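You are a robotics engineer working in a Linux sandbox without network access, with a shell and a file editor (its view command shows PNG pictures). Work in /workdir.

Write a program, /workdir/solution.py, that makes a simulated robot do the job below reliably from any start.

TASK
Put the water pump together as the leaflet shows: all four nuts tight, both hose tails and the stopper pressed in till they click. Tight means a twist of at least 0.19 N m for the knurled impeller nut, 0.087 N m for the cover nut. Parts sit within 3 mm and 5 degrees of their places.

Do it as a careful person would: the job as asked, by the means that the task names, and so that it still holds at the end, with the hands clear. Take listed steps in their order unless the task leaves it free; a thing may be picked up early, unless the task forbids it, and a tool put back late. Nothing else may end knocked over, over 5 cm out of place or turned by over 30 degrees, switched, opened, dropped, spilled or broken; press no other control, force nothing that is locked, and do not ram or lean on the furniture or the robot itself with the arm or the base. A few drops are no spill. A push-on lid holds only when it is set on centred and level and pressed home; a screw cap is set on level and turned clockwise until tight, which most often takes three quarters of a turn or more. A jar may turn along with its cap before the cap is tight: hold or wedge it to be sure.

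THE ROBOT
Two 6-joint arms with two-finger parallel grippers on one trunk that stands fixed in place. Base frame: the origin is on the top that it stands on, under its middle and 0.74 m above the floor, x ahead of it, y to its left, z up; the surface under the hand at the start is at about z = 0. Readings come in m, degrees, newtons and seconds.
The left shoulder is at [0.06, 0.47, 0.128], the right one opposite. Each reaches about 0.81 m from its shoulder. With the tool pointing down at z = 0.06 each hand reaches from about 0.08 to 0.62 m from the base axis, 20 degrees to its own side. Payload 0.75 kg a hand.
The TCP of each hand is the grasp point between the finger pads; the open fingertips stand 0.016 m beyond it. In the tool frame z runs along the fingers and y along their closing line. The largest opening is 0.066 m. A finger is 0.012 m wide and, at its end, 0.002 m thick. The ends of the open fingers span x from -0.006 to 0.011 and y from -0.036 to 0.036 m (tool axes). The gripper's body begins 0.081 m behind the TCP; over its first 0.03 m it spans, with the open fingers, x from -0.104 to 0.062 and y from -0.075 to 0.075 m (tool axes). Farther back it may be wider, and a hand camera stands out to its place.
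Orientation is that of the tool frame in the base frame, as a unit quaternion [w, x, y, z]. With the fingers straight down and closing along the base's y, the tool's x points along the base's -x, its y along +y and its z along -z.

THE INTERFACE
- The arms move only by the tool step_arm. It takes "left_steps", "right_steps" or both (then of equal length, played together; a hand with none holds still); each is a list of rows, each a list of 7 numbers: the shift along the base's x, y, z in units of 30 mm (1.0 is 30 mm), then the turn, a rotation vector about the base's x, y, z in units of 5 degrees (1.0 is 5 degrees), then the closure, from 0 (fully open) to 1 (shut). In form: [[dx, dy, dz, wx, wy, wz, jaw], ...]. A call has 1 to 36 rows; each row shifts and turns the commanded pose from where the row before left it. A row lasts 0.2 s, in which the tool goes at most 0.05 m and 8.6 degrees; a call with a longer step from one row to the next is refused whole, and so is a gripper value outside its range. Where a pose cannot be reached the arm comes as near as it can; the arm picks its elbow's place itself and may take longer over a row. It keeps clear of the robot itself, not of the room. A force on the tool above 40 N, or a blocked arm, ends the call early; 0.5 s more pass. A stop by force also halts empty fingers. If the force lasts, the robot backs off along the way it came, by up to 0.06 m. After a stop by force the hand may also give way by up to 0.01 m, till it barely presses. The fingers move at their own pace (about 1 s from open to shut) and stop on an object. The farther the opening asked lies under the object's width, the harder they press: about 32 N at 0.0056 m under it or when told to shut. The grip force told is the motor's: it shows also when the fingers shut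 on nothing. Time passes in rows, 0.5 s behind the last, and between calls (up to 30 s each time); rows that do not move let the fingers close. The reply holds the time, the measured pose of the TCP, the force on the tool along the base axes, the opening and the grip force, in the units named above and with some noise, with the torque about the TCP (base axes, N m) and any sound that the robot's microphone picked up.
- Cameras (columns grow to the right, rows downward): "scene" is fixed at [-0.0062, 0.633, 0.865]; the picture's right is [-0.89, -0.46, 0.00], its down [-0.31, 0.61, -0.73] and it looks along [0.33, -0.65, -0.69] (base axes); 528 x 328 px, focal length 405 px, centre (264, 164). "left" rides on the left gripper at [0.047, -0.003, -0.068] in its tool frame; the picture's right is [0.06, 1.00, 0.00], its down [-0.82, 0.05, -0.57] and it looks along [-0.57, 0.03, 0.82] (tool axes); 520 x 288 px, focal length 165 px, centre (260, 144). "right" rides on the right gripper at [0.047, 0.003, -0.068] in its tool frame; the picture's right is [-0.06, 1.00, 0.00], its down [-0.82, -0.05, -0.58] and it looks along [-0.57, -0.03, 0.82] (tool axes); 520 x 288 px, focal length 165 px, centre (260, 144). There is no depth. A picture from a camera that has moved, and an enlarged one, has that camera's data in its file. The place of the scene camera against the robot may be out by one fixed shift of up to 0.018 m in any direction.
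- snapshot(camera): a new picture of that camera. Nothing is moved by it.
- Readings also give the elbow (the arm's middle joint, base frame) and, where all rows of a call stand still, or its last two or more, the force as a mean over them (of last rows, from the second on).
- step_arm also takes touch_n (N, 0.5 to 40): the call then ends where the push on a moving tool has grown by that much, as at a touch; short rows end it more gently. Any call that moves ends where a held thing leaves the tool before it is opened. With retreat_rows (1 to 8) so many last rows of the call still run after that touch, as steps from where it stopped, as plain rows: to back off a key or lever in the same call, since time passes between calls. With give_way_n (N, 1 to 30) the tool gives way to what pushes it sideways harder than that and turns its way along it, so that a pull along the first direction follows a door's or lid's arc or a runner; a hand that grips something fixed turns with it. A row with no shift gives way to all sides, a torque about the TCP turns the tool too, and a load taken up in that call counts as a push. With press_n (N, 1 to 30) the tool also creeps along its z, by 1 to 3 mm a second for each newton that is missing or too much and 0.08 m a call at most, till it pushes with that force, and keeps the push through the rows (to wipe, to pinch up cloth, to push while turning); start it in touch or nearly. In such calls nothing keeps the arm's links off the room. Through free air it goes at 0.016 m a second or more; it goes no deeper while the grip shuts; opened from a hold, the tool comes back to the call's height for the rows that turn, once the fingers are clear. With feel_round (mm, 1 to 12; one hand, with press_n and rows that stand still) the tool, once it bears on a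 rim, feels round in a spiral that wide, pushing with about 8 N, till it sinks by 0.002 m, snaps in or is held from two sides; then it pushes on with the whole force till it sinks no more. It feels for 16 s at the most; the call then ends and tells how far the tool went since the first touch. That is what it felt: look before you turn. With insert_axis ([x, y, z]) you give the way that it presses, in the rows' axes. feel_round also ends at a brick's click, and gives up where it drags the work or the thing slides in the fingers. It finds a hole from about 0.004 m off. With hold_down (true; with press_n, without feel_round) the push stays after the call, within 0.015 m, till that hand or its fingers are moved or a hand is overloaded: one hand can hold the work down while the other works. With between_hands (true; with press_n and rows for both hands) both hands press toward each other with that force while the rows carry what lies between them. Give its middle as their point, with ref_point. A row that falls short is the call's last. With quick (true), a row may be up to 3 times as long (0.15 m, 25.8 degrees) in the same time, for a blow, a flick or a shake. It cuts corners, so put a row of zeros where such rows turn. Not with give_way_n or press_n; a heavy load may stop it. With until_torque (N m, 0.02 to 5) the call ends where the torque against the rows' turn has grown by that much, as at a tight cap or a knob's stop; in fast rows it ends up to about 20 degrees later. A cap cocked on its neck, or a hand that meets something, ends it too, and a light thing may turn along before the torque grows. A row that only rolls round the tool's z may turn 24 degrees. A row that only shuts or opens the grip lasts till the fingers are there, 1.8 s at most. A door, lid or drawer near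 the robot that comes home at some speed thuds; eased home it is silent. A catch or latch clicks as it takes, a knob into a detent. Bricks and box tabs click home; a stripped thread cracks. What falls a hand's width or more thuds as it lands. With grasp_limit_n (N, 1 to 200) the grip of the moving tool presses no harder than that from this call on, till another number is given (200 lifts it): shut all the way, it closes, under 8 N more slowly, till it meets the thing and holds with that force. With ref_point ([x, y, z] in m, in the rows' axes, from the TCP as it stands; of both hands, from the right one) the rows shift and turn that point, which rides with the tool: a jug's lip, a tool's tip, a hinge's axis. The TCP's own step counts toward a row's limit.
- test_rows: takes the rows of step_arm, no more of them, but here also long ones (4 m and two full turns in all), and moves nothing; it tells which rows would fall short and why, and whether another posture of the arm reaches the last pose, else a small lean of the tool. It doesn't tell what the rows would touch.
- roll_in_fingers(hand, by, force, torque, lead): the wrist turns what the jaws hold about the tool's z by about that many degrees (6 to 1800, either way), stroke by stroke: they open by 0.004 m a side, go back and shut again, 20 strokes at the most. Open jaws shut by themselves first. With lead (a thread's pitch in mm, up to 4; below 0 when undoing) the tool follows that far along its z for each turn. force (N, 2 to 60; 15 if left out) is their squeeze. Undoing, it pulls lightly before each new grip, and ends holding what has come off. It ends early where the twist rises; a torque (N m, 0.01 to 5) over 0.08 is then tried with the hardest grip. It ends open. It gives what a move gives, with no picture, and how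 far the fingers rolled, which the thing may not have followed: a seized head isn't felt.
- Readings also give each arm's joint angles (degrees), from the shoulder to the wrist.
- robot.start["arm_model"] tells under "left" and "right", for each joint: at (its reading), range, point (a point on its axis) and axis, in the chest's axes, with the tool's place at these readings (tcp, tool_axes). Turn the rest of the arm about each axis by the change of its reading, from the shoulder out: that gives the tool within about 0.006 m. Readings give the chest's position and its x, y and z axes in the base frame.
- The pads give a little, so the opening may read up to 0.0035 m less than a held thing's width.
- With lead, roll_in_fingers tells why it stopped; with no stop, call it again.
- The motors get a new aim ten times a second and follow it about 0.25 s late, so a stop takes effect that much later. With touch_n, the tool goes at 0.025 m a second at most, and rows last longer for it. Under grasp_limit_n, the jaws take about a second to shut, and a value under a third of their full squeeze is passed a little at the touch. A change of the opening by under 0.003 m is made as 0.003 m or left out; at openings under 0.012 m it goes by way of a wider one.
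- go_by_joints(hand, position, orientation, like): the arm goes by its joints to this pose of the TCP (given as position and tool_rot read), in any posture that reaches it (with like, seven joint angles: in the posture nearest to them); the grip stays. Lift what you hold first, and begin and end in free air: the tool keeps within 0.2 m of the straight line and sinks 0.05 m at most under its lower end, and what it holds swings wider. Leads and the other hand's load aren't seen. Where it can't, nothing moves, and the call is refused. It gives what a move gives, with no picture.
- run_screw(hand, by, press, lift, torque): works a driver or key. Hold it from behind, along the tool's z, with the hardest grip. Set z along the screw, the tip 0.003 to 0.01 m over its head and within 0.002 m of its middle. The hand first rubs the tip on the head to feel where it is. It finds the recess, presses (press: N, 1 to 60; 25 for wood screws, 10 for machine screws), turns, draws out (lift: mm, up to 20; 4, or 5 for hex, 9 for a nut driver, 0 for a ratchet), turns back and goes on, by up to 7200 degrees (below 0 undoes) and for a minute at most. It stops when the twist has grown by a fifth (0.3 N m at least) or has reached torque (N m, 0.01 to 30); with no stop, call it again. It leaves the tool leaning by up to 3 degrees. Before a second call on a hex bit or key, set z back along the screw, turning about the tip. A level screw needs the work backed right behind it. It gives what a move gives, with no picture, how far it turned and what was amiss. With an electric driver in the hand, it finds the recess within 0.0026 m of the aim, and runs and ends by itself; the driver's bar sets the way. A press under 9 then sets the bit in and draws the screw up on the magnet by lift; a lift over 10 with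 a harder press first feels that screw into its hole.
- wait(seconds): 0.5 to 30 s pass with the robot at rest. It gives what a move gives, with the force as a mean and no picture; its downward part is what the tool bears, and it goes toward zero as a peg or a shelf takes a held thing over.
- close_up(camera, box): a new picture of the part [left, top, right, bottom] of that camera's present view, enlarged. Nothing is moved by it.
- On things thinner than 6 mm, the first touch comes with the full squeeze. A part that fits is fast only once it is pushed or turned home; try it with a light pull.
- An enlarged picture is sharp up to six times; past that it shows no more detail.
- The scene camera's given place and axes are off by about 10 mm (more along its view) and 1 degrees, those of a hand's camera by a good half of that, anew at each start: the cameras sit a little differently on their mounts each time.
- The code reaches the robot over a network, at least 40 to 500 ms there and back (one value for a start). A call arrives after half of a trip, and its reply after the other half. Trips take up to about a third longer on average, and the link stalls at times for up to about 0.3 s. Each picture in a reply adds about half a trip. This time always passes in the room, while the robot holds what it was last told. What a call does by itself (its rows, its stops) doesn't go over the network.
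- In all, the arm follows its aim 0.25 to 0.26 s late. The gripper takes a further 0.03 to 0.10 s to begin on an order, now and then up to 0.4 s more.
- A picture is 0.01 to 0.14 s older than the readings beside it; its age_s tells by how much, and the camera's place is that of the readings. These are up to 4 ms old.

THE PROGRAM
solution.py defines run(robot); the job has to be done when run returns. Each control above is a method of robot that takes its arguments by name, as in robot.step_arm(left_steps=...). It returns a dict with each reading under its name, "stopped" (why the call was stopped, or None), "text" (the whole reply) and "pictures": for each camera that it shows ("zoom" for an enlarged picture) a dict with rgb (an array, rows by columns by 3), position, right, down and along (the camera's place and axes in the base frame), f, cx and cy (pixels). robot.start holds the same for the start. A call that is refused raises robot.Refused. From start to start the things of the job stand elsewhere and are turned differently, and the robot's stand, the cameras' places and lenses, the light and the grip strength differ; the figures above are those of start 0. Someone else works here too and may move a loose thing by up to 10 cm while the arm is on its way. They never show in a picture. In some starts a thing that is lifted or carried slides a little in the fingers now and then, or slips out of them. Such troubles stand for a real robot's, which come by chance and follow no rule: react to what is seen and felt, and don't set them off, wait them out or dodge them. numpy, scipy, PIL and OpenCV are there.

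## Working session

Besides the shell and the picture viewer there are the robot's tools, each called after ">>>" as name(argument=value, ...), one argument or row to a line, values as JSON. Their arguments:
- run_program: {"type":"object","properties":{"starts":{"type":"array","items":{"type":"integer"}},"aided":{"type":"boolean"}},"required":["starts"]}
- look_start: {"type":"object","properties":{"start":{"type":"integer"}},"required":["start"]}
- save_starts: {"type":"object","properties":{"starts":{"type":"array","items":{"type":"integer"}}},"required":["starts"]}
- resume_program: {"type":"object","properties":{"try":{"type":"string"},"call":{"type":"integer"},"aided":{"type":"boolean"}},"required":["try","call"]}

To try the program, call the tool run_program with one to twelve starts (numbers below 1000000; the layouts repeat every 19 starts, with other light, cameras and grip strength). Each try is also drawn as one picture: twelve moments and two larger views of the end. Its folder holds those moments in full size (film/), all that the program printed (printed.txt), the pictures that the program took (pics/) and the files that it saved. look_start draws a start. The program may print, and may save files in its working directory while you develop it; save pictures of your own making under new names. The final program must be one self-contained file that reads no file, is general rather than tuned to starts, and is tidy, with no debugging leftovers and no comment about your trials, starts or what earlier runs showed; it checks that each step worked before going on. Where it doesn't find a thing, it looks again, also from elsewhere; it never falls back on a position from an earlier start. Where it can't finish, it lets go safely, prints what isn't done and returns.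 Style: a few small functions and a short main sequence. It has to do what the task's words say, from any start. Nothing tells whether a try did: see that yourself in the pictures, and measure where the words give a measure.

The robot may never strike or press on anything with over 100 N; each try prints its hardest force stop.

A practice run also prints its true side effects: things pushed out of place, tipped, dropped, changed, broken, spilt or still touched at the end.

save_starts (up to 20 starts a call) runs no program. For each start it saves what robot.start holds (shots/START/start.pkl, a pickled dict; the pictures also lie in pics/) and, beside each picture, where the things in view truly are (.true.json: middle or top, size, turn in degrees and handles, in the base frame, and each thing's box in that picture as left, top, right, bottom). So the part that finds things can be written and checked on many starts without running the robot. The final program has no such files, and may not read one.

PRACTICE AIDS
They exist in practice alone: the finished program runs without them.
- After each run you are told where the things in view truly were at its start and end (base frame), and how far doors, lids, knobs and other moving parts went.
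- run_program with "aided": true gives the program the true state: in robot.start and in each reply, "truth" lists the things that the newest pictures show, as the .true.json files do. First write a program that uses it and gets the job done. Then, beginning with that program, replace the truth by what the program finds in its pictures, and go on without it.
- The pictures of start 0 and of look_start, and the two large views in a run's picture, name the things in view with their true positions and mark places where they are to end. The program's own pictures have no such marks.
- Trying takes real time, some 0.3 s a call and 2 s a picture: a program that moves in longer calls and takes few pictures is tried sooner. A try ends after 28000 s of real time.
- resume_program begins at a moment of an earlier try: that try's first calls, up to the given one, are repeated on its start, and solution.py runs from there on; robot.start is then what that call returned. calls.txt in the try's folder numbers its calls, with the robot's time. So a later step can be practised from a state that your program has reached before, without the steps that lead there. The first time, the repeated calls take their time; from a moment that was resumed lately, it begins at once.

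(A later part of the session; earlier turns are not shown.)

```bash
cd /workdir && cat src/g_handle.py src/h_main.py
```

```text
# ---------------------------------------------------------------- choosing a grip

STANDOFF, LIFT = 0.045, 0.035
Way = namedtuple("Way", "arm approach grip opening spot")


def access(bench, thing, poses, grips, gape, offsets):
    """Rates each arm and grip on the part at each pose, with the hand lifted and drawn back by each of the offsets."""
    T, widths = poses[None] @ grips[:, None], np.minimum(thing.span(grips) + gape, FULL_OPENING)
    lean, skew = angle(T[..., :3, 2], -UP), np.abs(T[..., 2, 1])
    merits = np.array([np.where((lean < 72) & (skew < 0.45), -(lean / 40) ** 2 - 8 * skew, -np.inf)] * 2)
    for (arm, merit), (lift, back), width in product(zip(bench.arms, merits), offsets, set(widths)):
        free = (merit > -np.inf) & (widths == width)[:, None]
        merit[free] += bench.merit(arm, rise(lift) @ T[free] @ rise(-back), width, [thing])
    return merits


def at_rest(bench, thing, T, grips, gape):
    """For each arm, grip and symmetry: how well the part can be taken from pose T, or laid there."""
    height = bench.floor(carry(T, thing.shape.fixed[0])).min()
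    poses = rise(-height * (height < 0.005)) @ T @ thing.symmetries()
    return access(bench, thing, poses, grips, gape, [(0, 0), (0, STANDOFF), (LIFT, 0)])


def at_seat(bench, thing, grips):
    """For each arm, grip and spin: how well the part can be put on."""
    merits = access(bench, thing, thing.place @ thing.spins, grips, 0.004, [(thing.let_go * MM, 0), ((thing.entry + 30) * MM, 0)])
    lean = angle(grips[:, :3, 2], -UP)[:, None]
    return merits - np.where(lean > thing.lean + 1, np.inf, (lean / 45) ** 3)


def free_spots(bench, thing):
    """Chance poses in which the part may rest on a free piece of the board."""
    _, middle, half = bench.board
    inside = (np.abs(bench.ground - middle) < np.subtract(half, thing.shape.radius))[:, :2].all(1)
    places = carry(bench.site, RNG.permutation(bench.ground[inside & (bench.ground[:, 2] > 0)])[:3000] * [1, 1, 0])
    for place in places[bench.clearance(places + 0.018 * UP, [thing]) > min(thing.shape.radius + 0.02, 0.066)][:120]:
        T = spin(RNG.uniform(0, 360)) @ pose(turn=[0, RNG.choice(thing.tilts), 0]) @ pose(-thing.shape.middle)
        yield pose(place + (BOARD_TOP - carry(T, thing.shape.fixed[0])[:, 2].min()) * UP) @ T


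def ways_to_take(bench, thing):
    """The merits of all grips on the part where it lies, with the fingers' gape and slew that its corner allows."""
    best = None
    for rank, (gape, slew) in enumerate([(12, 0), (12, 15), (12, -15), (8, 0), (14, 28), (14, -28), (5, 0)]):
        merits = at_rest(bench, thing, thing.T, thing.grips(slew)[0], gape * MM) - rank / 2
        if best is None or merits.max() > best[0].max():
            best = merits, gape * MM, slew
        if merits.max() > -8:
            break
    return best


def plan(bench, thing, whim):
    """The best way to take the part; with a spot to lay it on, if that is the better way to its seat."""
    (grips, cost), (take, gape, slew) = thing.grips(), ways_to_take(bench, thing)
    cost, seats = cost + whim * RNG.normal(size=len(cost)), at_seat(bench, thing, grips)
    takes, gives = take.max(2) - cost, seats.max(2)
    options, useful = [((takes + gives).max(), takes + gives, None)], np.maximum(takes, gives).max(0) > -np.inf
    for T in free_spots(bench, thing):
        if options[0][0] > -14 or sum(option[0] > -25 for option in options) > 10:
            break
        there = np.full(take.shape, -np.inf)
        there[:, useful] = at_rest(bench, thing, T, grips[useful], 0.012)
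        first, second = takes + there.max(2), max((there.max(2) - cost + gives).max(), -40)
        unsteady = abs(angle(T[:3, 2], UP) - thing.tilts[0]) > 1
        options.append((second + first.max() / 3 - 4 * unsteady, first, T @ thing.symmetries()[there.argmax(2)]))
    best, merit, spots = max(options, key=lambda option: option[0])
    if best == -np.inf:
        raise Failed(f"no hand can take the {thing.name}")
    arm, k = np.unravel_index(merit.argmax(), merit.shape)
    thing.T, thing.seat = thing.T @ thing.symmetries()[take[arm, k].argmax()], thing.seat @ thing.spins[seats[arm, k].argmax()]
    return Way(bench.arms[arm], thing.grips(slew)[0][k], grips[k], thing.span(grips[k]) + gape, None if spots is None else spots[arm, k])


# ---------------------------------------------------------------- picking and placing

def sight(bench, arm, thing, spread, tries):
    """The thing's pose in a close-up from where the hand is, and the share of its edges that were found."""
    view = look(bench, arm, thing, margin=1.5 * spread[0] * MM + 0.002)
    if thing is arm.held:
        thing.T = arm.hand @ arm.hold
    reach = view.f * spread[0] * MM / norm(thing.middle - view.T[:3, 3])
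    reaches, rolls = [r for r in (24, 16, 10) if r < 2 * reach] + [6, 4, 3], thing.shape.rolls
    T, share = max((best_fit([view], thing.shape, thing.T @ spin(a), spread, tries=tries // len(rolls), reaches=reaches)
                    for a in rolls), key=lambda f: f[1])
    return T, share * (thing.mounted or thing is arm.held or likeness(view, thing.shape, T)[0] > 0.35)


def locate(bench, arm, thing, spread):
    """Looks where exactly the thing is, and seeks it more widely if it shows poorly there. The pump moves as one."""
    T, share = sight(bench, arm, thing, spread, 24)
    if share < 0.45:
        wider = sight(bench, arm, thing, 3 * spread, 72)
        T, share = wider if wider[1] > share + 0.08 or share < 0.38 else (T, share)
    if share < 0.38:
        raise Failed(f"the {thing.name} is not where it should be")
    if thing.period <= 15:
        T = pose((T - thing.T)[:3, 3]) @ aligned(thing.T, T[:3, 2])
    change = T @ inv(thing.T)
    for moved in [t for t in [bench.motor, *bench.things] if t.mounted] if thing.mounted else [thing]:
        moved.T = change @ moved.T


def check_hold(bench, arm, spread=doubt(3, 2, 5, 3)):
    """Sees how the part sits in the fingers."""
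    thing = arm.held
    if not arm.holding:
        raise Failed(f"the {thing.name} is not in the fingers")
    thing.T = arm.hand @ arm.hold
    locate(bench, arm, thing, spread)
    arm.hold = inv(arm.hand) @ thing.T


def pick(bench, thing, way):
    """Takes the part, after two looks on the way there, and lifts it."""
    arm = way.arm
    arm.open(way.opening)
    bench.go(arm, thing.T @ way.approach @ rise(-STANDOFF))
    locate(bench, arm, thing, doubt(5, 3, 3, 5))
    arm.glide(thing.T @ way.approach @ rise(-0.02), learn=True)
    locate(bench, arm, thing, doubt(3, 2, 2, 2))
    arm.arrive(thing.T @ way.approach, within=0.7, depth=1)
    arm.shut(thing.force)
    arm.held, arm.hold, arm.source = thing, inv(arm.hand) @ thing.T @ way.approach @ inv(way.grip), arm.hand
    arm.glide(rise(LIFT) @ arm.hand, 5)
    check_hold(bench, arm)


def touch_down(arm, way):
    """Lowers the hand onto what should lie so many mm below, with a light push; it may go 3.5 mm farther."""
    level = arm.hand[2, 3] / MM - way
    for push in (way - 1, 3, 2, 2):
        arm.sink(push)
        if arm.hand[2, 3] / MM < level - 3.5 or arm.force[2] > 9:
            break


def release(arm):
    """Lets go, and draws the hand up and a little back."""
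    thing = arm.held
    thing.T = arm.hand @ arm.hold
    arm.relax()
    arm.open(thing.span(inv(arm.hold)) + (0.004 if thing.let_go else 0.007))
    arm.held = None
    arm.glide(rise(0.025) @ arm.hand @ rise(-0.005), 5)


def set_down(bench, arm, T):
    """Lays the held part on the table, with the hand at pose T."""
    bench.go(arm, rise(LIFT) @ T)
    arm.arrive(rise(0.005) @ T, within=3, depth=2.5)
    touch_down(arm, gap(T, arm.hand)[2])
    release(arm)


def fetch(bench, thing, whim):
    """Gets the part into a hand that can put it on."""
    for _ in range(4):
        way = plan(bench, thing, whim)
        pick(bench, thing, way)
        if way.spot is None:
            return way.arm
        set_down(bench, way.arm, way.spot @ inv(way.arm.hold))
    raise Failed(f"the {thing.name} does not come to lie well")


def line_up(bench, arm, thing):
    """Brings the held part over its seat, and looks at both. The cover hides the motor, which is seen from beside it."""
    def over(height):
        return thing.place @ rise((thing.entry + height) * MM) @ inv(arm.hold)
    if thing.shape is COVER:
        aside = pose(ray(np.arange(0, 360, 20)) * 0.11) @ over(35)
        seen = carry(inv(aside @ arm.lens), [thing.base.middle])[:, 0]
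        bench.go(arm, arm.nearest(aside[(bench.merit(arm, aside, arm.width) > -np.inf) & (np.abs(seen[:, 1] / seen[:, 2]) < 0.5)]))
        locate(bench, arm, thing.base, doubt(3, 0.3, 0.15, 1))
    bench.go(arm, over(30))
    arm.glide(over(15), learn=True)
    check_hold(bench, arm)
    if thing.shape is not COVER:
        locate(bench, arm, thing.base, doubt(2, 0.7, 0.3, 1))


def probe(bench, arm, thing, shift):
    """Sets the held part down lightly, so many mm off where its seat seems to be; tells whether it went in."""
    slope = arm.rates(arm.hold)[1, :3]
    hover = pose((shift + 4 * slope / slope[2]) * MM) @ thing.place @ rise(thing.entry * MM)
    arm.arrive(hover @ inv(arm.hold), arm.hold, 0.3, 1.8)
    touch_down(arm, gap(thing.place, arm.hand @ arm.hold)[2] - thing.entry)
    if gap(thing.place, arm.hand @ arm.hold)[2] < thing.entry - thing.bite:
        check_hold(bench, arm, doubt(1, 1, 3, 2))
    off = gap(thing.place, arm.hand @ arm.hold)
    return off[2] < thing.entry - thing.bite and norm(off[:2]) < 4


def put_on(bench, arm, thing):
    """Threads the held part onto its seat, as far as it goes with a light push, and lets go.

    A camera tells depth poorly, so the tries are spread along its line of sight."""
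    for tries, depth in enumerate([-0.5, -1.5, 0.5, -2.5, 1.5, 0, -1, 1, -2, -3] * 3):
        if tries % 5 == 0:
            line_up(bench, arm, thing)
        way = (arm.hand @ arm.hold)[:3, 3] - (arm.hand @ arm.lens)[:3, 3]
        way = way / norm(way) * [1, 1, 0]
        if probe(bench, arm, thing, depth * way * norm(way) ** 2 + RNG.normal(size=3) * [1, 1, 0] * min(tries / 15, 0.6)):
            for level in [*np.arange(thing.entry - 10, thing.let_go + 1, -9), thing.let_go - 1]:
                goal = thing.place @ rise(level * MM) @ inv(arm.hold)
                goal[:2, 3] = arm.hand[:2, 3]
                if gap(goal, arm.hand)[2] > 3 and arm.glide(goal, 3)[2] < -4:
                    break
            thing.mounted = True
            return release(arm)
        arm.glide(thing.place @ rise((thing.entry + 15) * MM) @ inv(arm.hold), 3)
    raise Failed(f"the {thing.name} does not go on")


# ---------------------------------------------------------------- making fast

def height_over_seat(bench, arm, thing):
    """Looks how far (mm) a part that was put on stands above its seat."""
    view = look(bench, arm, thing, thing.place @ rise(thing.entry * MM / 2), thing.entry * MM / 3 + 0.003)
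    T, share = max((fit([view], thing.shape, thing.place @ rise(h * MM) @ spin(a), doubt(0.7, 2, 1.5, 4), reaches=(10, 6, 4, 3))
                    for h in np.arange(-1, thing.entry + 3, 1.5) for a in thing.shape.rolls), key=lambda f: f[1])
    if share < 0.25:
        raise Failed(f"the {thing.name} is not on the pump")
    thing.T = T
    return gap(thing.place, T)[2]


def inspect(bench, thing):
    """The part's height over its seat, from a slanting look. If it shows from no side, it has come off."""
    for whim in (0, 2, 4):
        with suppress(Failed):
            arm = take_view(bench, carry(thing.place, thing.shape.middle), 0.15, whim, slant=45)
            locate(bench, arm, thing.base, doubt(3, 0.7, 0.3, 1))
            return height_over_seat(bench, arm, thing)
    thing.mounted = False
    raise Failed(f"the {thing.name} is not on the pump")


def stroke_plan(bench, nut, opening):
    """The arm, the hand's pose on the nut's seat in the middle of a stroke, and the stroke's angle that turn it best."""
    rolls, options = np.arange(0, 360, 4), []
    for arm, (heading, lean) in product(bench.arms, [(0, 0), *product(range(0, 360, 30), (5, 10, 15, 20))]):
        off_axis = arm.frames(arm.trim)[1][:3, 3] * [0.5, 0.5, 0]
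        T = rise(nut.thread.height * MM) @ leaning(heading, lean, rolls) @ pose(off_axis + [0, 0, 0.003])
        merit = bench.merit(arm, nut.place @ T, opening, [nut])
        for half in range(4, 9):
            worst = np.min([np.roll(merit, i) for i in range(-half, half + 1)], 0)
            options.append((worst.max() + min(half, 6) + half / 5 - lean / 5, arm, T[worst.argmax()], 8 * half))
    best = max(options, key=lambda option: option[0])
    if best[0] == -np.inf:
        raise Failed(f"no hand has room to turn the {nut.name}")
    return best[1:]


def tighten(arm, nut, opening, stroke):
    """Turns the nut on in small steps; tells whether its twist was reached in three strokes."""
    turned, firm = stroke, 0
    for tries in range(45):
        arm.play(arm.jaw_row(opening) + arm.roll_rows(-turned) + arm.jaw_row(0), grasp_limit_n=200)
        goal, twists = nut.thread.twist * (1.1 - 0.005 * tries), [0]
        for turned in range(8, stroke + 1, 8):
            arm.play(arm.roll_rows(8))
            twists.append(arm.twist)
            if twists[-1] > goal and (twists[-2] > goal or twists[-1] > 1.2 * goal):
                firm += 1
                break
        if firm == 3:
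            break
    arm.play(arm.jaw_row(opening) + arm.roll_rows(stroke / 2 - turned))
    return firm == 3


def screw(bench, nut):
    """Runs a nut that stands on its thread down by short strokes; tells whether it then got tight."""
    opening = nut.width + 0.005
    arm, middle, stroke = stroke_plan(bench, nut, opening)
    arm.open(opening + 0.01)
    bench.go(arm, nut.place @ rise(0.05) @ middle)
    locate(bench, arm, nut.base, doubt(2, 0.7, 0.3, 1))
    arm.glide(nut.place @ rise(0.03) @ middle, learn=True)
    height = height_over_seat(bench, arm, nut)
    arm.open(opening)
    arm.arrive(nut.place @ middle, within=0.7)
    arm.play(arm.roll_rows(stroke / 2))
    for _ in range(int((height - 1) / nut.thread.pitch * 360 / max(stroke, 60))):
        arm.play(arm.jaw_row(opening) + arm.roll_rows(-stroke) + arm.jaw_row(0) + arm.roll_rows(stroke), grasp_limit_n=nut.thread.grip)
    tight = tighten(arm, nut, opening, stroke)
    arm.glide(nut.place @ rise(0.035) @ middle, 5)
    return tight


def press(bench, thing):
    """Pushes a part home with the fingertips; tells whether the push was firm."""
    top, opening = np.multiply(thing.top, MM)
    turn, lean = np.array(list(product(range(0, 360, 15), (0, 8, -8, 16, -16, 24, -24, 32, -32)))).T
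    tips = rise(top) @ leaning(turn, lean) @ pose(np.outer(-4 * np.sign(lean), [MM, 0, 0]))
    lift = gap(thing.place, thing.T)[2] * MM
    merits = [sum(bench.merit(arm, thing.place @ rise(h) @ tips, opening, [thing, bench.motor]) for h in (0, lift + 0.04))
              - np.abs(lean) / 4 for arm in bench.arms]
    if np.max(merits) == -np.inf:
        raise Failed(f"no hand has room to press the {thing.name}")
    which, best = np.unravel_index(np.argmax(merits), np.shape(merits))
    arm = bench.arms[which]
    arm.open(opening)
    bench.go(arm, thing.place @ rise(lift + 0.04) @ tips[best])
    arm.glide(thing.place @ rise(lift + 0.03) @ tips[best], learn=True)
    locate(bench, arm, thing.base, doubt(2, 0.7, 0.3, 1))
    lift = height_over_seat(bench, arm, thing) * MM
    home = pose((thing.T - thing.place)[:3, 3] * [1, 1, 0]) @ thing.place @ tips[best]
    arm.arrive(rise(lift + 0.004) @ home, within=0.8, depth=2.5)
    aim, force = np.array([0, 0, lift + 0.004]), np.zeros(3)
    while force[2] < 33 and aim[2] > -0.035:
        aim += np.r_[0.12 * force[:2] * (force[2] > 10), -np.clip((35 - force[2]) / 3.5, 1, 6)] * MM
        arm.glide(pose(aim) @ home, 2)
        force = arm.force
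    arm.glide(rise(lift + 0.035) @ home, 3)
    return force[2] >= 33


def secure(bench, thing):
    """Screws or presses a part that was put on till it sits on its seat, and fast if it has to be."""
    fast = not (thing.thread or thing.tight_fit)
    for _ in range(5):
        if inspect(bench, thing) < thing.slack and fast:
            return
        fast = (screw if thing.thread else press)(bench, thing)
    raise Failed(f"the {thing.name} does not go home")


# ---------------------------------------------------------------- the job

def come_clear(bench, arm):
    """After a mishap: draws the hand up from what it is near, and lays back what it still holds."""
    arm.relax()
    if not arm.holding:
        arm.held = None
        arm.open(arm.width + 0.005)
    with suppress(Failed):
        for _ in range(5):
            if bench.room(arm, arm.hand, arm.width, load=True)[0] < 0.012:
                arm.glide(rise(0.015) @ arm.hand @ rise(-0.003), 3)
    if arm.held:
        set_down(bench, arm, arm.source)


def install(bench, thing, troubles):
    """Fetches one part, puts it on and makes it fast; after a mishap, looks where it is and tries again."""
    near = bench.motor.middle
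    for attempt in range(7):
        try:
            if not thing.mounted:
                find_again(bench, thing, near)
                put_on(bench, fetch(bench, thing, whim=attempt / 3), thing)
            return secure(bench, thing)
        except troubles as trouble:
            reason = trouble
            for arm in bench.arms:
                with suppress(troubles):
                    come_clear(bench, arm)
            if not thing.mounted and thing.T is not None:
                near, thing.T, thing.score = thing.middle, None, 0
    raise Failed(reason)


def run(robot):
    bench, troubles = Bench(robot), (Failed, robot.Refused, ValueError)
    to_do = list(bench.things)
    try:
        get_bearings(bench)
        survey(bench)
        while to_do:
            install(bench, to_do[0], troubles)
            to_do.pop(0)
    except (GiveUp, *troubles) as trouble:
        print(f"Stopped, as {trouble}. Not done: {', '.join(thing.name for thing in to_do)}.")
    for arm in bench.arms:
        with suppress(GiveUp, *troubles):
            come_clear(bench, arm)
            bench.park(arm)
```

```bash
cd /workdir && cat dev/harness.py dev/build.py dev/ov dev/tr dev/lg.py dev/sub.py; ls dev runs | head -150
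```

```text
np.set_printoptions(precision=1,suppress=True,linewidth=200)
cv2.setNumThreads(1)
TN={'motor':'pump motor','ceramic ring':'ceramic seal ring','shaft seal':'sprung shaft seal','impeller':'brass impeller','impeller nut':'knurled impeller nut','gasket':'pump gasket','cover':'pump cover','cover nut':'cover nut','black hose tail':'black hose tail','orange hose tail':'orange hose tail','stopper':'priming stopper','strainer':'inlet strainer'}
class D: n=0; t=0; depth=0; trace=[]; calls=[]; shots=[]; view=None; truth=[]; bench=None; stat={}; t0=time.time(); fails=[]; used=[]; sounds=[]
def LOG(*a): D.trace.append('%4d %s%s'%(D.n,' '*D.depth,' '.join(str(x) for x in a)))
class Abort(BaseException): pass
class Skip(Abort): pass
MAXCALLS,MAXREAL,MAXPART=2600,5400,400; D.n0=0
class Counted:
    def __init__(s,r,start): s.r=r; s.start=start; s.Refused=r.Refused
    def __getattr__(s,k):
        f=getattr(s.r,k)
        def call(**kw):
            if D.n>MAXCALLS or time.time()-D.t0>MAXREAL: raise Abort
            if D.n-D.n0>MAXPART: D.n0=D.n; raise Skip
            D.n+=1; out=f(**kw); D.t=out.get('t',D.t)
            if out.get('stopped'): LOG('STOP',k,out['stopped'])
            if k=='close_up': D.truth=out.get('truth') or []
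            else:
                side='left' if 'left_steps' in kw or kw.get('hand')=='left' else 'right'
                D.calls.append((D.n,D.t,side,*[out[side+'_'+x] for x in('position','tool_rot','force','torque','width')]))
                ex=[l for l in out['text'].split('\n') if l.strip() and not l.startswith(('left_','right_','chest','t:','truth','left joints','right joints','stopped','stops so far'))]
                if ex and k!='go_by_joints': LOG('TEXT',' / '.join(ex)[:200],[x for x in out if not x.startswith(('left','right','chest')) and x not in('t','text','pictures','stopped','truth')])
            return out
        return call
SHAPES={id(v):k for k,v in list(globals().items()) if isinstance(v,Shape)}
_view=Arm.view
def view_(s,*a):
    v=_view(s,*a); v.rec=dict(n=D.n,side=s.side,jpg=cv2.imencode('.jpg',v.rgb[...,::-1],[cv2.IMWRITE_JPEG_QUALITY,90])[1],f=v.f,cx=v.centre[0]+.5,cy=v.centre[1]+.5,T=v.T,q=v.q,hand=s.hand,fingers=v.fingers,fits={},truth=[{k:t[k] for k in('name','centre','yaw','tilt')} for t in D.truth if 'centre' in t],tag='')
    D.shots.append(v.rec); D.view=v; return v
Arm.view=view_
_fit=fit
def fit(views,shape,*a,**k):
    T,s=_fit(views,shape,*a,**k); r=views[0].rec; nm=SHAPES.get(id(shape))
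    if nm and s>=r['fits'].get(nm,(0,0))[1]: r['fits'][nm]=(T,s); r['screens']=[(SHAPES[id(x)],y) for x,y in views[0].screens]
    return T,s
def true_off(th,T):
    c=[t for t in D.truth if t['name']==TN[th.name.rstrip('123 ')]]
    if not c or th.name=='motor': return ''
    m=carry(T,th.shape.middle); t=min(c,key=lambda t:norm(m-t['centre'])); return 'true%s tilt %d/%d'%(np.round((t['centre']-m)*1e3).astype(int),t['tilt'],angle(T[:3,2],UP))
def show(x):
    if isinstance(x,Thing): return x.name
    if isinstance(x,Arm): return x.side[0]
    if isinstance(x,Blob): return f'{x.place[:2]*1e3} {x.area:.0f} {x.tints[0]}'
    if isinstance(x,(float,np.floating)): return '%.3g'%x
    if isinstance(x,(int,bool,np.bool_)): return str(x)
    if isinstance(x,np.ndarray) and x.shape==(3,): return str(x*(1e3 if 0<np.abs(x).max()<.7 and x[2]!=0 else 1))
    return ''
def wrap(name,after=None,block=False,owner=None):
    f=getattr(owner,name) if owner else globals().get(name)
    if not f: return
    def g(*a,**k):
        head=name+' '+' '.join(filter(None,map(show,a))); D.stat[name]=D.stat.get(name,0)+1
        if block: LOG(head); D.depth+=1
        n0=len(D.calls)
        try: r=f(*a,**k)
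        except Exception as e:
            if not hasattr(e,'seen'):
                e.seen=1; LOG('!!',name,repr(e)); D.fails.append(f'{D.n}:{name}')
                if not isinstance(e,(Failed,GiveUp)): LOG(traceback.format_exc()[-900:])
            raise
        finally: D.depth-=block
        D.used=D.calls[n0:]
        if after:
            t=after(r,*a)
            if t is not None: LOG('=' if block else head,t)
        return r
    setattr(owner,name,g) if owner else globals().update({name:g})
def _sight(r,b,a,th,*x):
    D.view.rec['tag']=f'{th.name} {r[1]:.2f}'; return f'{r[1]:.2f} {gap(th.T,r[0])[:5]} {true_off(th,r[0])}'
def _seat(r,b,a,th,*x):
    s=max(f[1] for f in D.view.rec['fits'].values()); D.view.rec['tag']=f'seat {th.name} {s:.2f}'; return f'{s:.2f} {gap(th.place,th.T)[:5]} {true_off(th,th.T)}'
def _rec(r,v,th,blob):
    if r[0]<.3: return
    v.rec['tag']+=f' {th.name[:9]} {r[0]:.2f}'; return f'{r[0]:.2f} {carry(r[1],th.shape.middle)*1e3} {true_off(th,r[1])}'
def _plan(w,b,th,*x): return f"{w.arm.side} lean {angle((th.T@w.grip)[:3,2],-UP):.0f}/{angle(((th.place if w.spot is None else w.spot)@w.grip)[:3,2],-UP):.0f} tip {w.grip[:3,3]*1e3} open {w.opening*1e3:.0f}{' slew'*(not np.allclose(w.approach,w.grip))}{'' if w.spot is None else ' RELAY %s'%(w.spot[:3,3]*1e3)}"
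wrap('sight',_sight); wrap('height_over_seat',_seat); wrap('recognise',_rec); wrap('plan',_plan)
wrap('probe',lambda r,b,a,th,s:f'{r} {gap(th.place,a.hand@a.hold)[:5]-[0,0,th.entry,0,0]} F{a.force}')
wrap('arrive',lambda r,*a:f'{r[:5]} x{len(D.used)}',owner=Arm); wrap('shut',lambda r,a,*x:'%.1f'%(a.width*1e3),owner=Arm)
wrap('touch_down',lambda r,a,*x:' '.join('%.1f/%.0f'%(c[3][2]*1e3,c[5][2]) for c in D.used))
wrap('tighten',lambda r,a,*x:f'{r} '+' '.join('%d'%round(100*c[6][2]) for c in D.used)[-260:],True)
wrap('press',lambda r,*x:f'{r} '+' '.join('%.1f/%.0f'%(c[3][2]*1e3,c[5][2]) for c in D.used[-14:]),True)
wrap('screw',lambda r,*x:r,True); wrap('sight_motor',lambda r,*x:'%.2f'%r[1])
wrap('get_bearings',lambda r,b:f"motor {b.motor.T[:3,3]*1e3} yaw {bearing(b.motor.T[:2,0]):.1f} leaflet {carry(inv(b.site),b.leaflet[0][:3,3])*1e3} {b.leaflet[2][1]:.3f} trims {b.arms[0].trim} {b.arms[1].trim}",True)
wrap('note_clutter',lambda r,b,*x:f"balls {len(b.balls)} board {np.array(b.board[1])*1e3} {np.array(b.board[2])*1e3} scores {[round(float(t.score),2) for t in b.things]}")
for _n in 'pick put_on set_down secure sweep examine come_clear line_up release inspect calibrate'.split(): wrap(_n,None,True)
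for _n in 'locate check_hold find_again fetch stroke_plan take_view find_leaflet find_motor'.split(): wrap(_n)
wrap('travel',owner=Bench); wrap('line',owner=Arm); wrap('play',owner=Arm); wrap('learn_lens',owner=Arm)
def checkpoint(b,tag):
    A=[{k:(v.name if isinstance(v,Thing) else v) for k,v in vars(a).items() if k not in('robot','reply')} for a in b.arms]
    st=dict(n=D.n,arms=A,things={t.name:{k:getattr(t,k) for k in('T','mounted','score')} for t in [b.motor,*b.things]},
            rest={k:v for k,v in vars(b).items() if k not in('arms','motor','things')},rng=RNG.bit_generator.state)
    st['rest']['ground']=st['rest']['ground'][::8].astype(np.float32)
    pickle.dump(st,open(f'ck_{tag}.pkl','wb')); LOG('CK',tag,'t',D.t,'real',int(time.time()-D.t0)); dump(False)
def restore(b,st):
    by={t.name:t for t in [b.motor,*b.things]}
    for k,v in st['things'].items(): vars(by[k]).update(v)
    for a,d in zip(b.arms,st['arms']): vars(a).update(d); a.held=by.get(a.held)
    vars(b).update(st['rest']); D.n=st['n']; RNG.bit_generator.state=st['rng']
def dump(all=True):
    open('trace.txt','w').write('\n'.join(D.trace)+'\n')
    if all:
        for i in range(0,len(D.shots),400): pickle.dump(D.shots[i:i+400],open(f'shots{i//400}.pkl','wb'))
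        pickle.dump(D.calls,open('log.pkl','wb'))
_install,_bearings,_survey,_run=install,get_bearings,survey,run
SUMMARY=[]; SKIP=set(); UNTIL=99; D.skip=0
def get_bearings(b):
    D.bench=b
    if CK: restore(b,CK); SKIP.update(t.name for t in b.things if t.mounted); D.skip=bool(b.board); D.n0=D.n
    else: _bearings(b); checkpoint(b,'cal')
def survey(b,*a,**k):
    if not D.skip: _survey(b,*a,**k)
    D.skip=0
def install(b,th,*a):
    i=b.things.index(th)
    if th.name in SKIP or i>UNTIL: return
    D.n0=D.n; checkpoint(b,str(i)); LOG('####',th.name); D.stat.clear(); D.fails.clear()
    try: _install(b,th,*a)
    except (Skip,Failed):
        SUMMARY.append('SKIP'); LOG('SKIPPED')
        if i in(4,5): raise Abort
        for arm in b.arms:
            with suppress(Failed): come_clear(b,arm)
    finally: SUMMARY.append(f"{i}:"+''.join(f"{c}{D.stat[k]}" for c,k in zip('kpPs',('pick','probe','press','screw')) if D.stat.get(k,0)>(c=='k'))+(f'!{len(D.fails)}'*bool(D.fails)))
def run(robot):
    try: _run(Counted(robot,START0 if CK else robot.start))
    except Abort: SUMMARY.append('ABORT')
    except Exception: LOG(traceback.format_exc()); print(traceback.format_exc()[-400:])
    print(' '.join(SUMMARY),'real',int(time.time()-D.t0)); LOG('SUMMARY',*SUMMARY); dump()
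# usage: build.py final | build.py dev [ck.pkl|-] [extra.py]
import sys,glob,base64,zlib,pickle
src=''.join(open(f).read() for f in sorted(glob.glob('/workdir/src/*.py')))
if sys.argv[1]=='dev':
    ck='None'
    if len(sys.argv)>2 and sys.argv[2]!='-':
        raw=open(sys.argv[2],'rb').read(); ck='pickle.loads(zlib.decompress(base64.b64decode(%r)))'%base64.b64encode(zlib.compress(raw)); print('resume at call',pickle.loads(raw)['n'])
    src+=open('/workdir/dev/start0.py').read()+'\nCK=%s\n'%ck+open('/workdir/dev/harness.py').read()
    for f in sys.argv[3:]: src+=open(f).read() if f.endswith('.py') else f+'\n'
compile(src,'solution.py','exec'); open('/workdir/solution.py','w').write(src); print(len(src.splitlines()),'lines')
#!/usr/bin/env python3
# overview of a run: calls/real per part, failures
import sys,glob,re,collections
for d in sorted(glob.glob(f'/workdir/runs/{sys.argv[1]}_*')):
    L=open(d+'/trace.txt').read().split('\n'); ck=[l.split() for l in L if ' CK ' in l]; s=''; n0=t0=0
    for c in ck: s+=f' {int(c[0])-n0}/{int(c[6])-t0} [{c[2]}]'; n0,t0=int(c[0]),int(c[6])
    print(d.split('_',1)[1],s)
    F=collections.OrderedDict()
    for l in L:
        if '!!' in l and 'no place to look' not in l:
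            k=re.sub(r"Failed\(|\)|'|the ",'',l.split('!!')[1].strip())[:70]; F.setdefault(k,[]).append(l.split()[0])
    for k,v in F.items(): print('    ',k,','.join(v[:4]),f'x{len(v)}'*(len(v)>4))
#!/bin/bash
# tr run from to [grep -v pattern]
d=$(ls -d /workdir/runs/$1 2>/dev/null || ls -d /workdir/runs/*_start$1 | tail -1)
awk -v a=$2 -v b=$3 '($1+0>=a && $1+0<=b){f=1} ($1+0>b){f=0} f' $d/trace.txt | grep -Ev "${4:-^$}" | sed -E 's/ +/ /g; s/\[ /[/g; s/\. / /g; s/\.\]/]/g; s/-0 /0 /g; s/ \]/]/g' | cut -c1-${W:-170}
exec(open('/workdir/dev/off.py').read())
def log(r):
    L=pickle.load(open(rundir(r)+'/log.pkl','rb')); b=Bench(R); out={}
    for c in L:
        a=b.arms[c[2]=='right']; a.read({a.side+'_position':c[3],a.side+'_tool_rot':c[4],a.side+'_width':c[7],a.side+'_torque':c[6],a.side+'_force':c[5]})
        out[c[0]]=dict(n=c[0],t=c[1],side=c[2],q=a.q,tool=a.tool,F=a.force,tw=a.twist,w=c[7]*1e3,M=np.array(c[6]))
    return out
import glob
def sub(a,b,n=1):
    hits=[f for f in sorted(glob.glob('/workdir/src/*.py')) if a in open(f).read()]
    assert len(hits)==1,(hits,a[:80])
    s=open(hits[0]).read(); assert n==0 or s.count(a)==n,(s.count(a),a[:80]); open(hits[0],'w').write(s.replace(a,b))
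dev:
armerr.pkl
armfit.py
build.py
collect.py
common.py
dbg.py
e1.py
e2.py
e3.py
e4.py
e5.py
e6.py
evalfind.py
harness.py
lagfit.py
lg.py
m1.py
m2.py
m3.py
m4.py
m5.py
m6.py
m7.py
m8.py
m9.py
meas_cover.py
meas_fing.py
meas_motor.py
meas_parts.py
mk.sh
mont.py
off.py
ov
pics.py
plan2.py
plan3.py
plantest.py
plot.py
repfind.py
showlog.py
src_old
start0.py
sub.py
tools.py
tr
truths.pkl
vis0.py
xlib.py

runs:
002_start1
003_start0
004_start0
005_start0
006_start0
007_start0
008_start0
008_start9
009_start0
010_start0
011_start0
012_start1
012_start2
012_start3
012_start7
013_start0
014_start0
015_start0
016_start0
017_start0
018_start0
019_start0
019_start3
020_start0
021_start0
022_start0
023_start0
024_start0
025_start0
026_start0
027_start0
028_start0
029_start0
030_start0
031_start0
031_start19
031_start38
032_start0
033_start0
034_start0
035_start0
036_start0
037_start0
038_start0
039_start0
040_start0
041_start0
042_start20
042_start21
042_start22
042_start23
042_start24
042_start25
042_start26
042_start27
042_start28
042_start29
042_start30
042_start31
043_start0
043_start4
043_start6
044_start39
044_start40
044_start41
044_start43
044_start45
044_start46
044_start47
044_start48
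```

```bash
cd /workdir && dev/ov 044; grep -n "#### cover$" runs/044_start46/trace.txt
```

```text
start39  56/172 [cal] 129/380 [0] 41/142 [1] 89/316 [2] 41/148 [3] 161/906 [4] 32/122 [5] 221/809 [6] 283/1209 [7]
     play left arm was held up 286,468,583,618 x6
     height_over_seat cover nut 1 is not on pump 951,966,979,994 x9
     check_hold cover nut 2 is not in fingers 1086 
     play right arm was held up 1127 
start40  60/201 [cal] 324/905 [0] 61/273 [1] 112/461 [2] 37/128 [3] 107/691 [4] 34/131 [5] 59/238 [6] 264/1640 [7]
     play right arm was held up 522,972 
     height_over_seat cover nut 2 is not on pump 1109,1123,1137,1151 
start41  53/152 [cal] 129/367 [0] 31/109 [1] 63/233 [2] 35/113 [3] 136/843 [4] 32/128 [5] 65/250 [6] 408/1771 [7]
     play left arm was held up 649 
start43  54/151 [cal] 316/795 [0] 36/125 [1] 87/268 [2] 405/1125 [3] 129/578 [4] 38/151 [5]
     play left arm was held up 461,1150,1190,1194 x7
     play right arm was held up 1072,1088 
     play GiveUp(left arm was held up 1200,1202 
start45  55/155 [cal] 233/621 [0] 40/142 [1] 69/245 [2] 404/1140 [3] 129/567 [4] 31/121 [5] 47/186 [6] 369/1931 [7]
     play right arm was held up 801 
     play left arm was held up 1202,1262 
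start46  53/154 [cal] 175/444 [0] 39/150 [1] 59/217 [2] 32/117 [3] 132/1044 [4] 135/327 [5]
     check_hold gasket is not in fingers 501,542,585 
start47  54/159 [cal] 146/432 [0] 52/207 [1] 63/241 [2] 34/121 [3] 151/923 [4] 36/166 [5] 75/320 [6] 241/1662 [7]
     play left arm was held up 940 
start48  56/183 [cal] 154/380 [0] 36/138 [1] 109/408 [2] 40/156 [3] 187/980 [4]
     locate shaft seal is not where it should be 251 
     play right arm was held up 407,434 
     inspect gasket is not on pump 617 
225: 625 #### cover
```

View /workdir/start0/pics/000_scene.png

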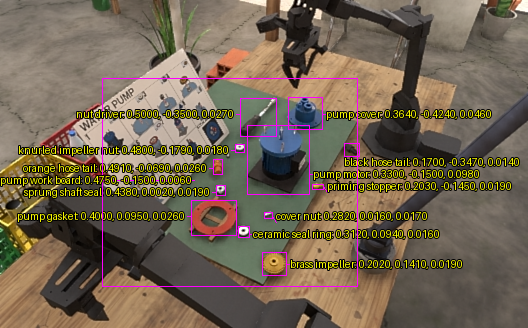

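```bash
cd /workdir && W=150 dev/tr 46 625 800 "arrive" | head -70; echo; W=150 dev/tr 47 600 700 "arrive" | grep -A22 "#### cover"
```

```text
 625 height_over_seat r gasket 0.86 [-0.2 -0.2 0.7 0 0.2] true[-7 6 1] tilt 0/0
 625 CK 5 t 1247.0 real 2453
 625 #### cover
 625 plan cover 0 right lean 28/30 tip [2 0 56.5] open 74
 625 pick cover
 628 sight r cover 24 0.87 [0.3 -0.2 0.1 -0.1 0.2] true[-2 7 -1] tilt 12/11
 630 sight r cover 24 0.84 [0.3 0 0.1 0 -0.1] true[-3 7 -1] tilt 12/11
 633 shut r 200 61.7
 635 sight r cover 24 0.87 [0 0.2 -0.1 0 0] true[-2 7 -1] tilt 12/11
 635 put_on r cover
 635 line_up r cover
 637 sight r motor 24 0.86 [-0.3 -0.1 0 0 0] 
 640 sight r cover 24 0.84 [0.1 0 0 0 -0.1] true[-7 5 -1] tilt 1/1
 649 touch_down r 2.37 237.9/-9 237.9/-5 235.5/-13 233.2/-12
 649 probe r cover [0 0 0] False [-1.1 -0.1 -2 -0.8 0.4] F[-3.9 -14.4 -11.6]
 663 touch_down r 2.69 238.1/-12 237.5/1 236.2/-7 236.0/-5
 663 probe r cover [-0.1 0 0] False [-1.1 0.5 0.9 -0.3 0] F[-0.9 -4 -5.3]
 676 touch_down r 3.28 238.4/-9 238.5/0 237.8/-4 235.1/-8
 676 probe r cover [0 0.1 0] False [-0.4 0.1 0 -0.8 0.1] F[-2.1 -11.5 -7.6]
 689 touch_down r 2.97 238.3/-5 238.2/-4 237.1/1 235.3/-3
 689 probe r cover [0.1 0 0] False [0.2 -0.1 0.2 -0.4 -0.1] F[-0.9 -2.4 -2.7]
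 697 touch_down r 3.27 238.5/-5 238.0/-6 237.5/1 233.3/-10
 697 probe r cover [0.4 -0.1 0] False [0 -1.5 -1.9 -0.8 0.1] F[-3.7 -12.9 -9.5]
 698 line_up r cover
 700 sight r motor 24 0.88 [-1 0.2 0.2 0 0] 
 703 sight r cover 24 0.85 [0 0 0 0 -0] true[-7 6 0] tilt 1/1
 715 touch_down r 4.62 238.9/-5 236.7/-12 236.8/-3 236.2/-4
 715 probe r cover [-0.2 -0.5 0] False [0.6 -1.4 0.9 -0.6 -0.1] F[-1.1 -3.7 -3.7]
 727 touch_down r 2.92 237.6/-11 237.5/-9 237.5/-3 237.5/-1
 727 probe r cover [-0.6 0.9 0] False [-0.9 0.9 2.2 -0.1 0] F[1.1 4.4 -0.6]
 736 touch_down r 5.01 240.2/-4 240.2/-6 239.5/-1 234.3/-7
 736 probe r cover [-0.6 -0.3 0] False [-0.6 -1 -1 -0.6 0.2] F[-2.2 -8 -7.4]
 756 touch_down r 4.08 239.3/-6 237.9/1 234.8/-10 234.8/-1
 756 probe r cover [0.3 0.5 0] False [0.4 0 -0.6 -0.5 0.3] F[-1.3 -0.8 -0.9]
 763 touch_down r 3.37 238.6/-6 238.6/-5 238.3/0 238.2/-4
 763 probe r cover [0.2 0.5 0] False [0.2 0.6 2.9 -0.1 0.2] F[-0.8 -4.1 -3.8]
 764 line_up r cover
 766 sight r motor 24 0.85 [-0.1 -0.1 0.1 0 0] 
 769 sight r cover 24 0.85 [0 0 0 0 -0] true[-7 6 -1] tilt 2/1
 783 touch_down r 4.24 239.6/-10 239.6/-7 237.0/-9 237.0/-3
 783 probe r cover [0.5 -0.7 0] False [0.3 -1.2 1.5 -0.4 -0.1] F[-0.5 -1.9 -3.4]
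 789 touch_down r 3.74 239.1/-11 239.1/-8 236.8/-12 236.8/-4
 789 probe r cover [-0.7 0.2 0] False [-1.2 0 1.3 -0.3 -0.1] F[-0.1 -4.3 -3.8]
 799 touch_down r 3.46 239.0/-13 239.0/-4 238.7/-6 238.5/-5
 799 probe r cover [-0.5 0.6 0] False [-0.9 0.6 3 -0.2 0] F[-0.7 -6.4 -5.4]

 611 #### cover nut 1
 611 plan cover nut 1 0 left lean 30/0 tip [0 -1.5 9.2] open 30 RELAY [475.7 452.3 17.1]
 611 pick cover nut 1
 614 sight l cover nut 1 24 0.83 [-1 -0.4 -1.5 -0.3 1.6] true[-2 -1 2] tilt 90/88
 616 sight l cover nut 1 24 0.80 [0 0.4 0.1 -0.1 0.6] true[-2 -1 2] tilt 90/87
 634 shut l 200 17.5
 636 sight l cover nut 1 24 0.41 [4 -2.2 0.4 -29.3 -6.8] true[-3 10 2] tilt 91/86
 637 sight l cover nut 1 72 0.89 [2.4 8.8 1 -57.1 -15.1] true[-2 -1 2] tilt 91/87
 637 set_down l
 644 touch_down l 5.21 30.0/0 28.5/4 28.6/6 28.6/10
 644 release l
 647 plan cover nut 1 0 left lean 46/45 tip [0 0 11] open 24
 647 pick cover nut 1
 650 sight l cover nut 1 24 0.73 [1.5 2.3 -1.3 0.6 -0.8] true[-1 0 1] tilt 90/90
 652 sight l cover nut 1 24 0.73 [0.3 0 0 -0.1 -0.5] true[-1 0 1] tilt 90/89
 655 shut l 200 10.4
 657 sight l cover nut 1 24 0.77 [0.7 0.4 0.1 0.1 -0.1] true[-2 -1 0] tilt 90/90
 657 put_on l cover nut 1
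 657 line_up l cover nut 1
 660 sight l cover nut 1 24 0.71 [0.1 0.1 0.9 -0.3 0.3] true[-2 0 1] tilt 179/0
 661 sight l cover 24 0.82 [0.1 -0.1 -0.1 0 0] true[-2 -1 0] tilt 0/0
 672 touch_down l 2.73 183.4/-2 181.1/0 180.4/2 180.3/2
 672 probe l cover nut 1 [0 0 0] False [0.7 -1.1 -1.5 -0.3 0.5] F[-6 2.9 1.8]
```

```bash
cd /workdir && for s in 39 40 41 43 45 47 48; do echo "== $s"; grep -E "touch_down|probe " runs/044_start$s/trace.txt | sed -E 's/ +/ /g' | awk '/touch_down/{t=$0} /probe/{sub(/.*touch_down /,"",t); p=$0; sub(/\[[^]]*\]/,"",p); sub(/ probe . /," ",p); sub(/F\[.*/,"",p); print p" | "t}' | sed -E 's/\[ /[/g; s/\. / /g; s/ +/ /g' | cut -c1-130 | head -24; done
```

```text
== 39
 214 ceramic ring True [0.9 -1 -4.9 1 0.8] | l 2.77 207.0/-6 203.5/-5 202.8/-3 201.0/2
 251 shaft seal True [0.2 -1.1 -4.3 1.1 0.1] | l 4.48 203.8/-5 203.3/0 199.8/-3
 348 impeller True [0.7 -0.6 -4.4 0.8 0.2] | l 5.47 203.2/-2 199.3/-2 198.2/-4
 379 impeller nut True [0.7 -0.3 -2.2 0.3 -0.1] | l 4.57 205.5/4 204.3/1 203.0/2 203.0/0
 542 gasket True [-0.5 -0 -5.6 0.9 0.6] | l 3.24 185.4/3 183.4/-5 181.7/2 179.5/-4
 744 cover False [0.2 -0.1 -0.1 0.5 0.3] | l 3.15 240.1/-1 239.5/-4 237.8/-4 236.9/-3
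 750 cover False [-0.1 -0.4 -0.4 0.3 0.1] | l 2.97 239.1/0 238.1/-8 238.2/-2 236.5/-1
 761 cover True [0.6 -1.3 -3.3 0.6 -0.1] | l 4.61 240.2/-6 238.4/-3 237.4/-1 233.9/-6
 817 cover nut 1 False [3.8 2.1 -1.1 -0.2 0.5] | r 11.9 193.5/4 193.5/5 193.5/6 193.5/8
 847 cover nut 1 False [4.1 1.3 -1.3 -0.4 -0.4] | r 13.1 193.6/-1 193.5/-0 193.5/4 193.5/5
 877 cover nut 1 False [2.9 1.6 -1.1 -0.3 -0.6] | r 13.9 197.9/1 197.7/4 193.6/1 193.6/4
 907 cover nut 1 False [2.8 -2.9 -1.2 -0.4 0.3] | r 12.6 193.5/4 193.5/8 193.4/6 193.4/8
 938 cover nut 1 True [1 0.6 -5.7 -1 0.3] | r 8.03 195.4/0 192.8/-0 192.5/1 188.5/-2
1173 cover nut 2 True [1.1 -1.1 -4.4 0.3 1 ] | l 3.72 204.8/2 200.9/1 201.0/3 197.5/0
== 40
 415 ceramic ring False [1.3 0.5 -1.7 -0.8 0.6] | r 2.83 211.7/-5 210.1/-3 208.5/-3 205.5/-4
 436 ceramic ring True [1.2 1.1 -3.3 -0.6 -0.4] | r 4.28 210.3/2 207.3/0 205.4/-0 203.6/2
 472 shaft seal False [0.4 0.4 -1.7 -0.6 0.3] | r 4.06 208.3/-0 205.6/2 204.5/0 204.3/1
 479 shaft seal False [1.2 0.4 -1 -0.3 0.2] | r 4.46 209.2/4 205.0/5 205.0/5 205.0/8
 492 shaft seal True [0.1 1.3 -6.7 -0.8 0.8] | r 5.38 204.7/5 204.5/6 204.4/6 199.5/6
 587 impeller True [1.2 -0.2 -7.9 -1 1 ] | r 4.17 210.2/0 208.0/1 206.1/1 201.7/-3
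 620 impeller nut True [0.3 -0.6 -2.1 0.1 -0.1] | r 2.84 205.6/-2 202.7/-3 201.4/2 201.4/2
 728 gasket True [-0.3 -0.4 -5.1 -1.5 0.7] | r 4.26 186.6/-2 183.6/-2 181.0/-1
 768 cover False [0.4 0.2 -1.4 -0.6 0.6] | r 3.51 243.6/-5 241.9/-8 240.9/-7 238.8/-6
 774 cover False [0.5 0.7 -0.9 -0.6 0.5] | r 4.59 244.5/-9 241.2/-11 239.9/-4 239.3/-2
 785 cover True [0.7 0.5 -3.2 -0.6 0.7] | r 4.61 241.6/-11 240.0/-10 238.8/-6 236.8/-6
 839 cover nut 1 False [0.6 0.9 -1.4 -0.3 0.8] | r 3.9 191.4/-3 188.6/-4 188.1/-3 188.1/-0
 847 cover nut 1 False [1.1 0.3 -1.4 -0.4 0.8] | r 5 193.3/2 188.2/-1 188.1/2 188.0/3
 854 cover nut 1 False [1 0.8 -1.3 -0.3 0.6] | r 3.27 191.3/-5 191.3/3 188.3/-3 188.2/4
 865 cover nut 1 False [1.6 0.1 -1.1 -0.4 0.6] | r 2.7 192.3/-2 191.0/2 188.3/-3 188.3/7
 886 cover nut 1 True [0.3 0.2 -5 -0.6 1.2] | r 3.92 192.9/-2 190.0/-2 189.1/1 184.3/-1
1080 cover nut 2 False [1.2 0.7 -1.9 -1 -0.2] | r 4.4 178.6/1 176.8/2 176.8/2 176.0/5
1095 cover nut 2 True [0.9 1 -3.9 -0.8 0 ] | r 4.14 178.4/2 176.7/2 174.0/0
== 41
 203 ceramic ring True [1.3 -0.2 -3.9 0.8 0.7] | l 3.84 207.9/-4 204.2/-5
 241 shaft seal True [1.1 -0.4 -5.5 0.9 1 ] | l 4.65 205.2/-2 199.8/-7
 302 impeller True [0.9 -1.1 -3.7 0.5 0.4] | l 2.43 207.8/-6 207.6/1 204.0/-3 200.4/-7
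 344 impeller nut False [0.2 -0.1 -0.3 3.9 2.2] | l 4.93 206.7/2 206.7/2 206.6/7 206.2/5
 353 impeller nut True [-0.4 0.7 -2.7 -0.2 -0.1] | l 2.63 207.7/-3 204.4/-4 204.4/1 204.4/2
 472 gasket True [0.8 -0.4 -4.4 1 0.7] | l 3.93 180.8/-6 178.1/-6
 535 cover True [-0.2 0.5 -4.8 1.1 -0.1] | l 4.35 238.2/-8 236.4/-6 235.8/-1 230.7/-10
 602 cover nut 1 True [1.2 1.3 -8 -0.6 1.1] | r 10.1 180.4/-1
 985 cover nut 2 True [0.9 -0.6 -6.9 -1.9 0 ] | l 3.75 178.5/-1 177.4/-1 175.5/0 172.1/-1
== 43
 394 ceramic ring True [0.3 -0.8 -3.5 -1 0.6] | l 3.33 203.1/2
 428 shaft seal True [0.2 -0.3 -7.4 0.8 1 ] | l 5.71 198.7/2
 926 impeller nut True [0.1 0 -1.9 0.1 -0 ] | l 3.73 202.1/-1 202.1/1 202.1/6 202.0/4
1058 gasket True [-0.1 0.9 -6.8 1.1 0.7] | l 4.09 183.9/1 180.6/0 180.6/4 177.2/0
== 45
 317 ceramic ring True [-0.3 0.2 -7.2 0.9 0.6] | l 4.68 202.1/0 199.2/5 194.5/-2
 360 shaft seal True [1 -1.3 -3.4 0.5 0.2] | l 3.59 205.5/-3 203.9/4 202.4/3
 829 impeller nut False [-0.7 -0.5 1.7 -0.5 0.3] | r 3.75 205.0/-5 205.0/-4 205.2/6 205.2/10
 839 impeller nut True [0.7 0.5 -1.9 -0.5 -0.1] | r 3.84 205.6/4 201.7/-2 201.7/5 201.7/16
 954 gasket True [-0.5 -0.8 -6.7 0.6 0.5] | l 4.87 180.6/3 176.2/2
 998 cover True [-0.5 -1.1 -8.8 -1.6 0.4] | r 3.96 247.7/-1 243.7/-6 242.4/-2 238.0/-5
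1035 cover nut 1 True [0.2 -0.3 -4.2 -0.5 0.4] | r 4.79 194.2/2 190.4/1 187.2/-0
1426 cover nut 2 False [0 0.1 -1 0.7 0.1] | l 5.54 191.8/1 189.9/0 189.9/3 189.9/5
== 47
 240 ceramic ring True [1.1 -0.8 -5.2 0.9 0.7] | l 5.1 201.8/-4 199.5/-1 197.8/1
 279 shaft seal True [0.5 -0.2 -3.5 0.7 0.8] | l 4.26 206.7/2 202.7/-1 202.6/3 199.5/0
 340 impeller True [-0.2 -0.2 -3.7 0.7 1.2] | l 3.32 204.7/-1 203.8/2 199.5/-2
 374 impeller nut False [-0 -0.8 1 0.3 0.7] | l 3.43 207.5/-2 206.3/-1 205.2/-1 205.1/-0
 385 impeller nut False [-1.1 -1.5 1 0.2 0.2] | l 4.81 205.1/4 205.1/7 205.1/9 205.1/10
 395 impeller nut True [-0.3 0.5 -2.3 -0.2 -0 ] | l 5.51 204.4/4 204.2/6 201.5/6 201.4/7
 529 gasket True [0.6 -0.4 -7 1.4 1.4] | l 4.57 180.2/-1 179.7/2 179.0/5 174.0/0
 602 cover True [-0.4 0.8 -5.4 1.1 0.7] | l 5.46 241.3/0 239.3/-1 234.1/-8
 672 cover nut 1 False [0.7 -1.1 -1.5 -0.3 0.5] | l 2.73 183.4/-2 181.1/-0 180.4/2 180.3/2
 689 cover nut 1 False [0.8 0.2 -1.1 0 0.4] | l 3.15 184.5/3 182.9/2 180.9/2 180.8/2
 702 cover nut 1 True [0.1 -0.9 -3.3 0.3 0.9] | l 2.7 184.6/-0 181.1/-0 180.2/1 178.7/2
 908 cover nut 2 False [0.5 0.2 -0.6 0.4 0.5] | l 4.52 191.1/3 189.2/4 188.9/6 188.8/8
 924 cover nut 2 True [0.4 -1 -7.2 1.3 1.1] | l 4.13 191.3/2 188.9/1 186.5/-2 182.3/-2
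== 48
 234 ceramic ring True [-0.4 0.2 -3.8 -0.8 0.5] | r 3.03 206.2/-0 200.4/-6
 285 shaft seal False [0.5 1.4 0 -0.6 0.2] | r 5.39 204.3/3 204.4/3 204.4/4 204.4/4
 295 shaft seal True [0.9 0.5 -5.4 0.4 -1.2] | r 3.81 202.5/-7 201.9/4 199.4/-2
 385 impeller True [0.2 -0.8 -5.8 1.2 -0 ] | l 4.5 194.5/-1 190.7/-4
 474 impeller nut True [-0.7 -1 -2 0 -0 ] | r 4.84 204.7/-2 204.1/2 204.1/5 201.1/0
 614 gasket True [0.7 -0.6 -11.9 0.8 0.4] | l 5.33 172.1/2
```

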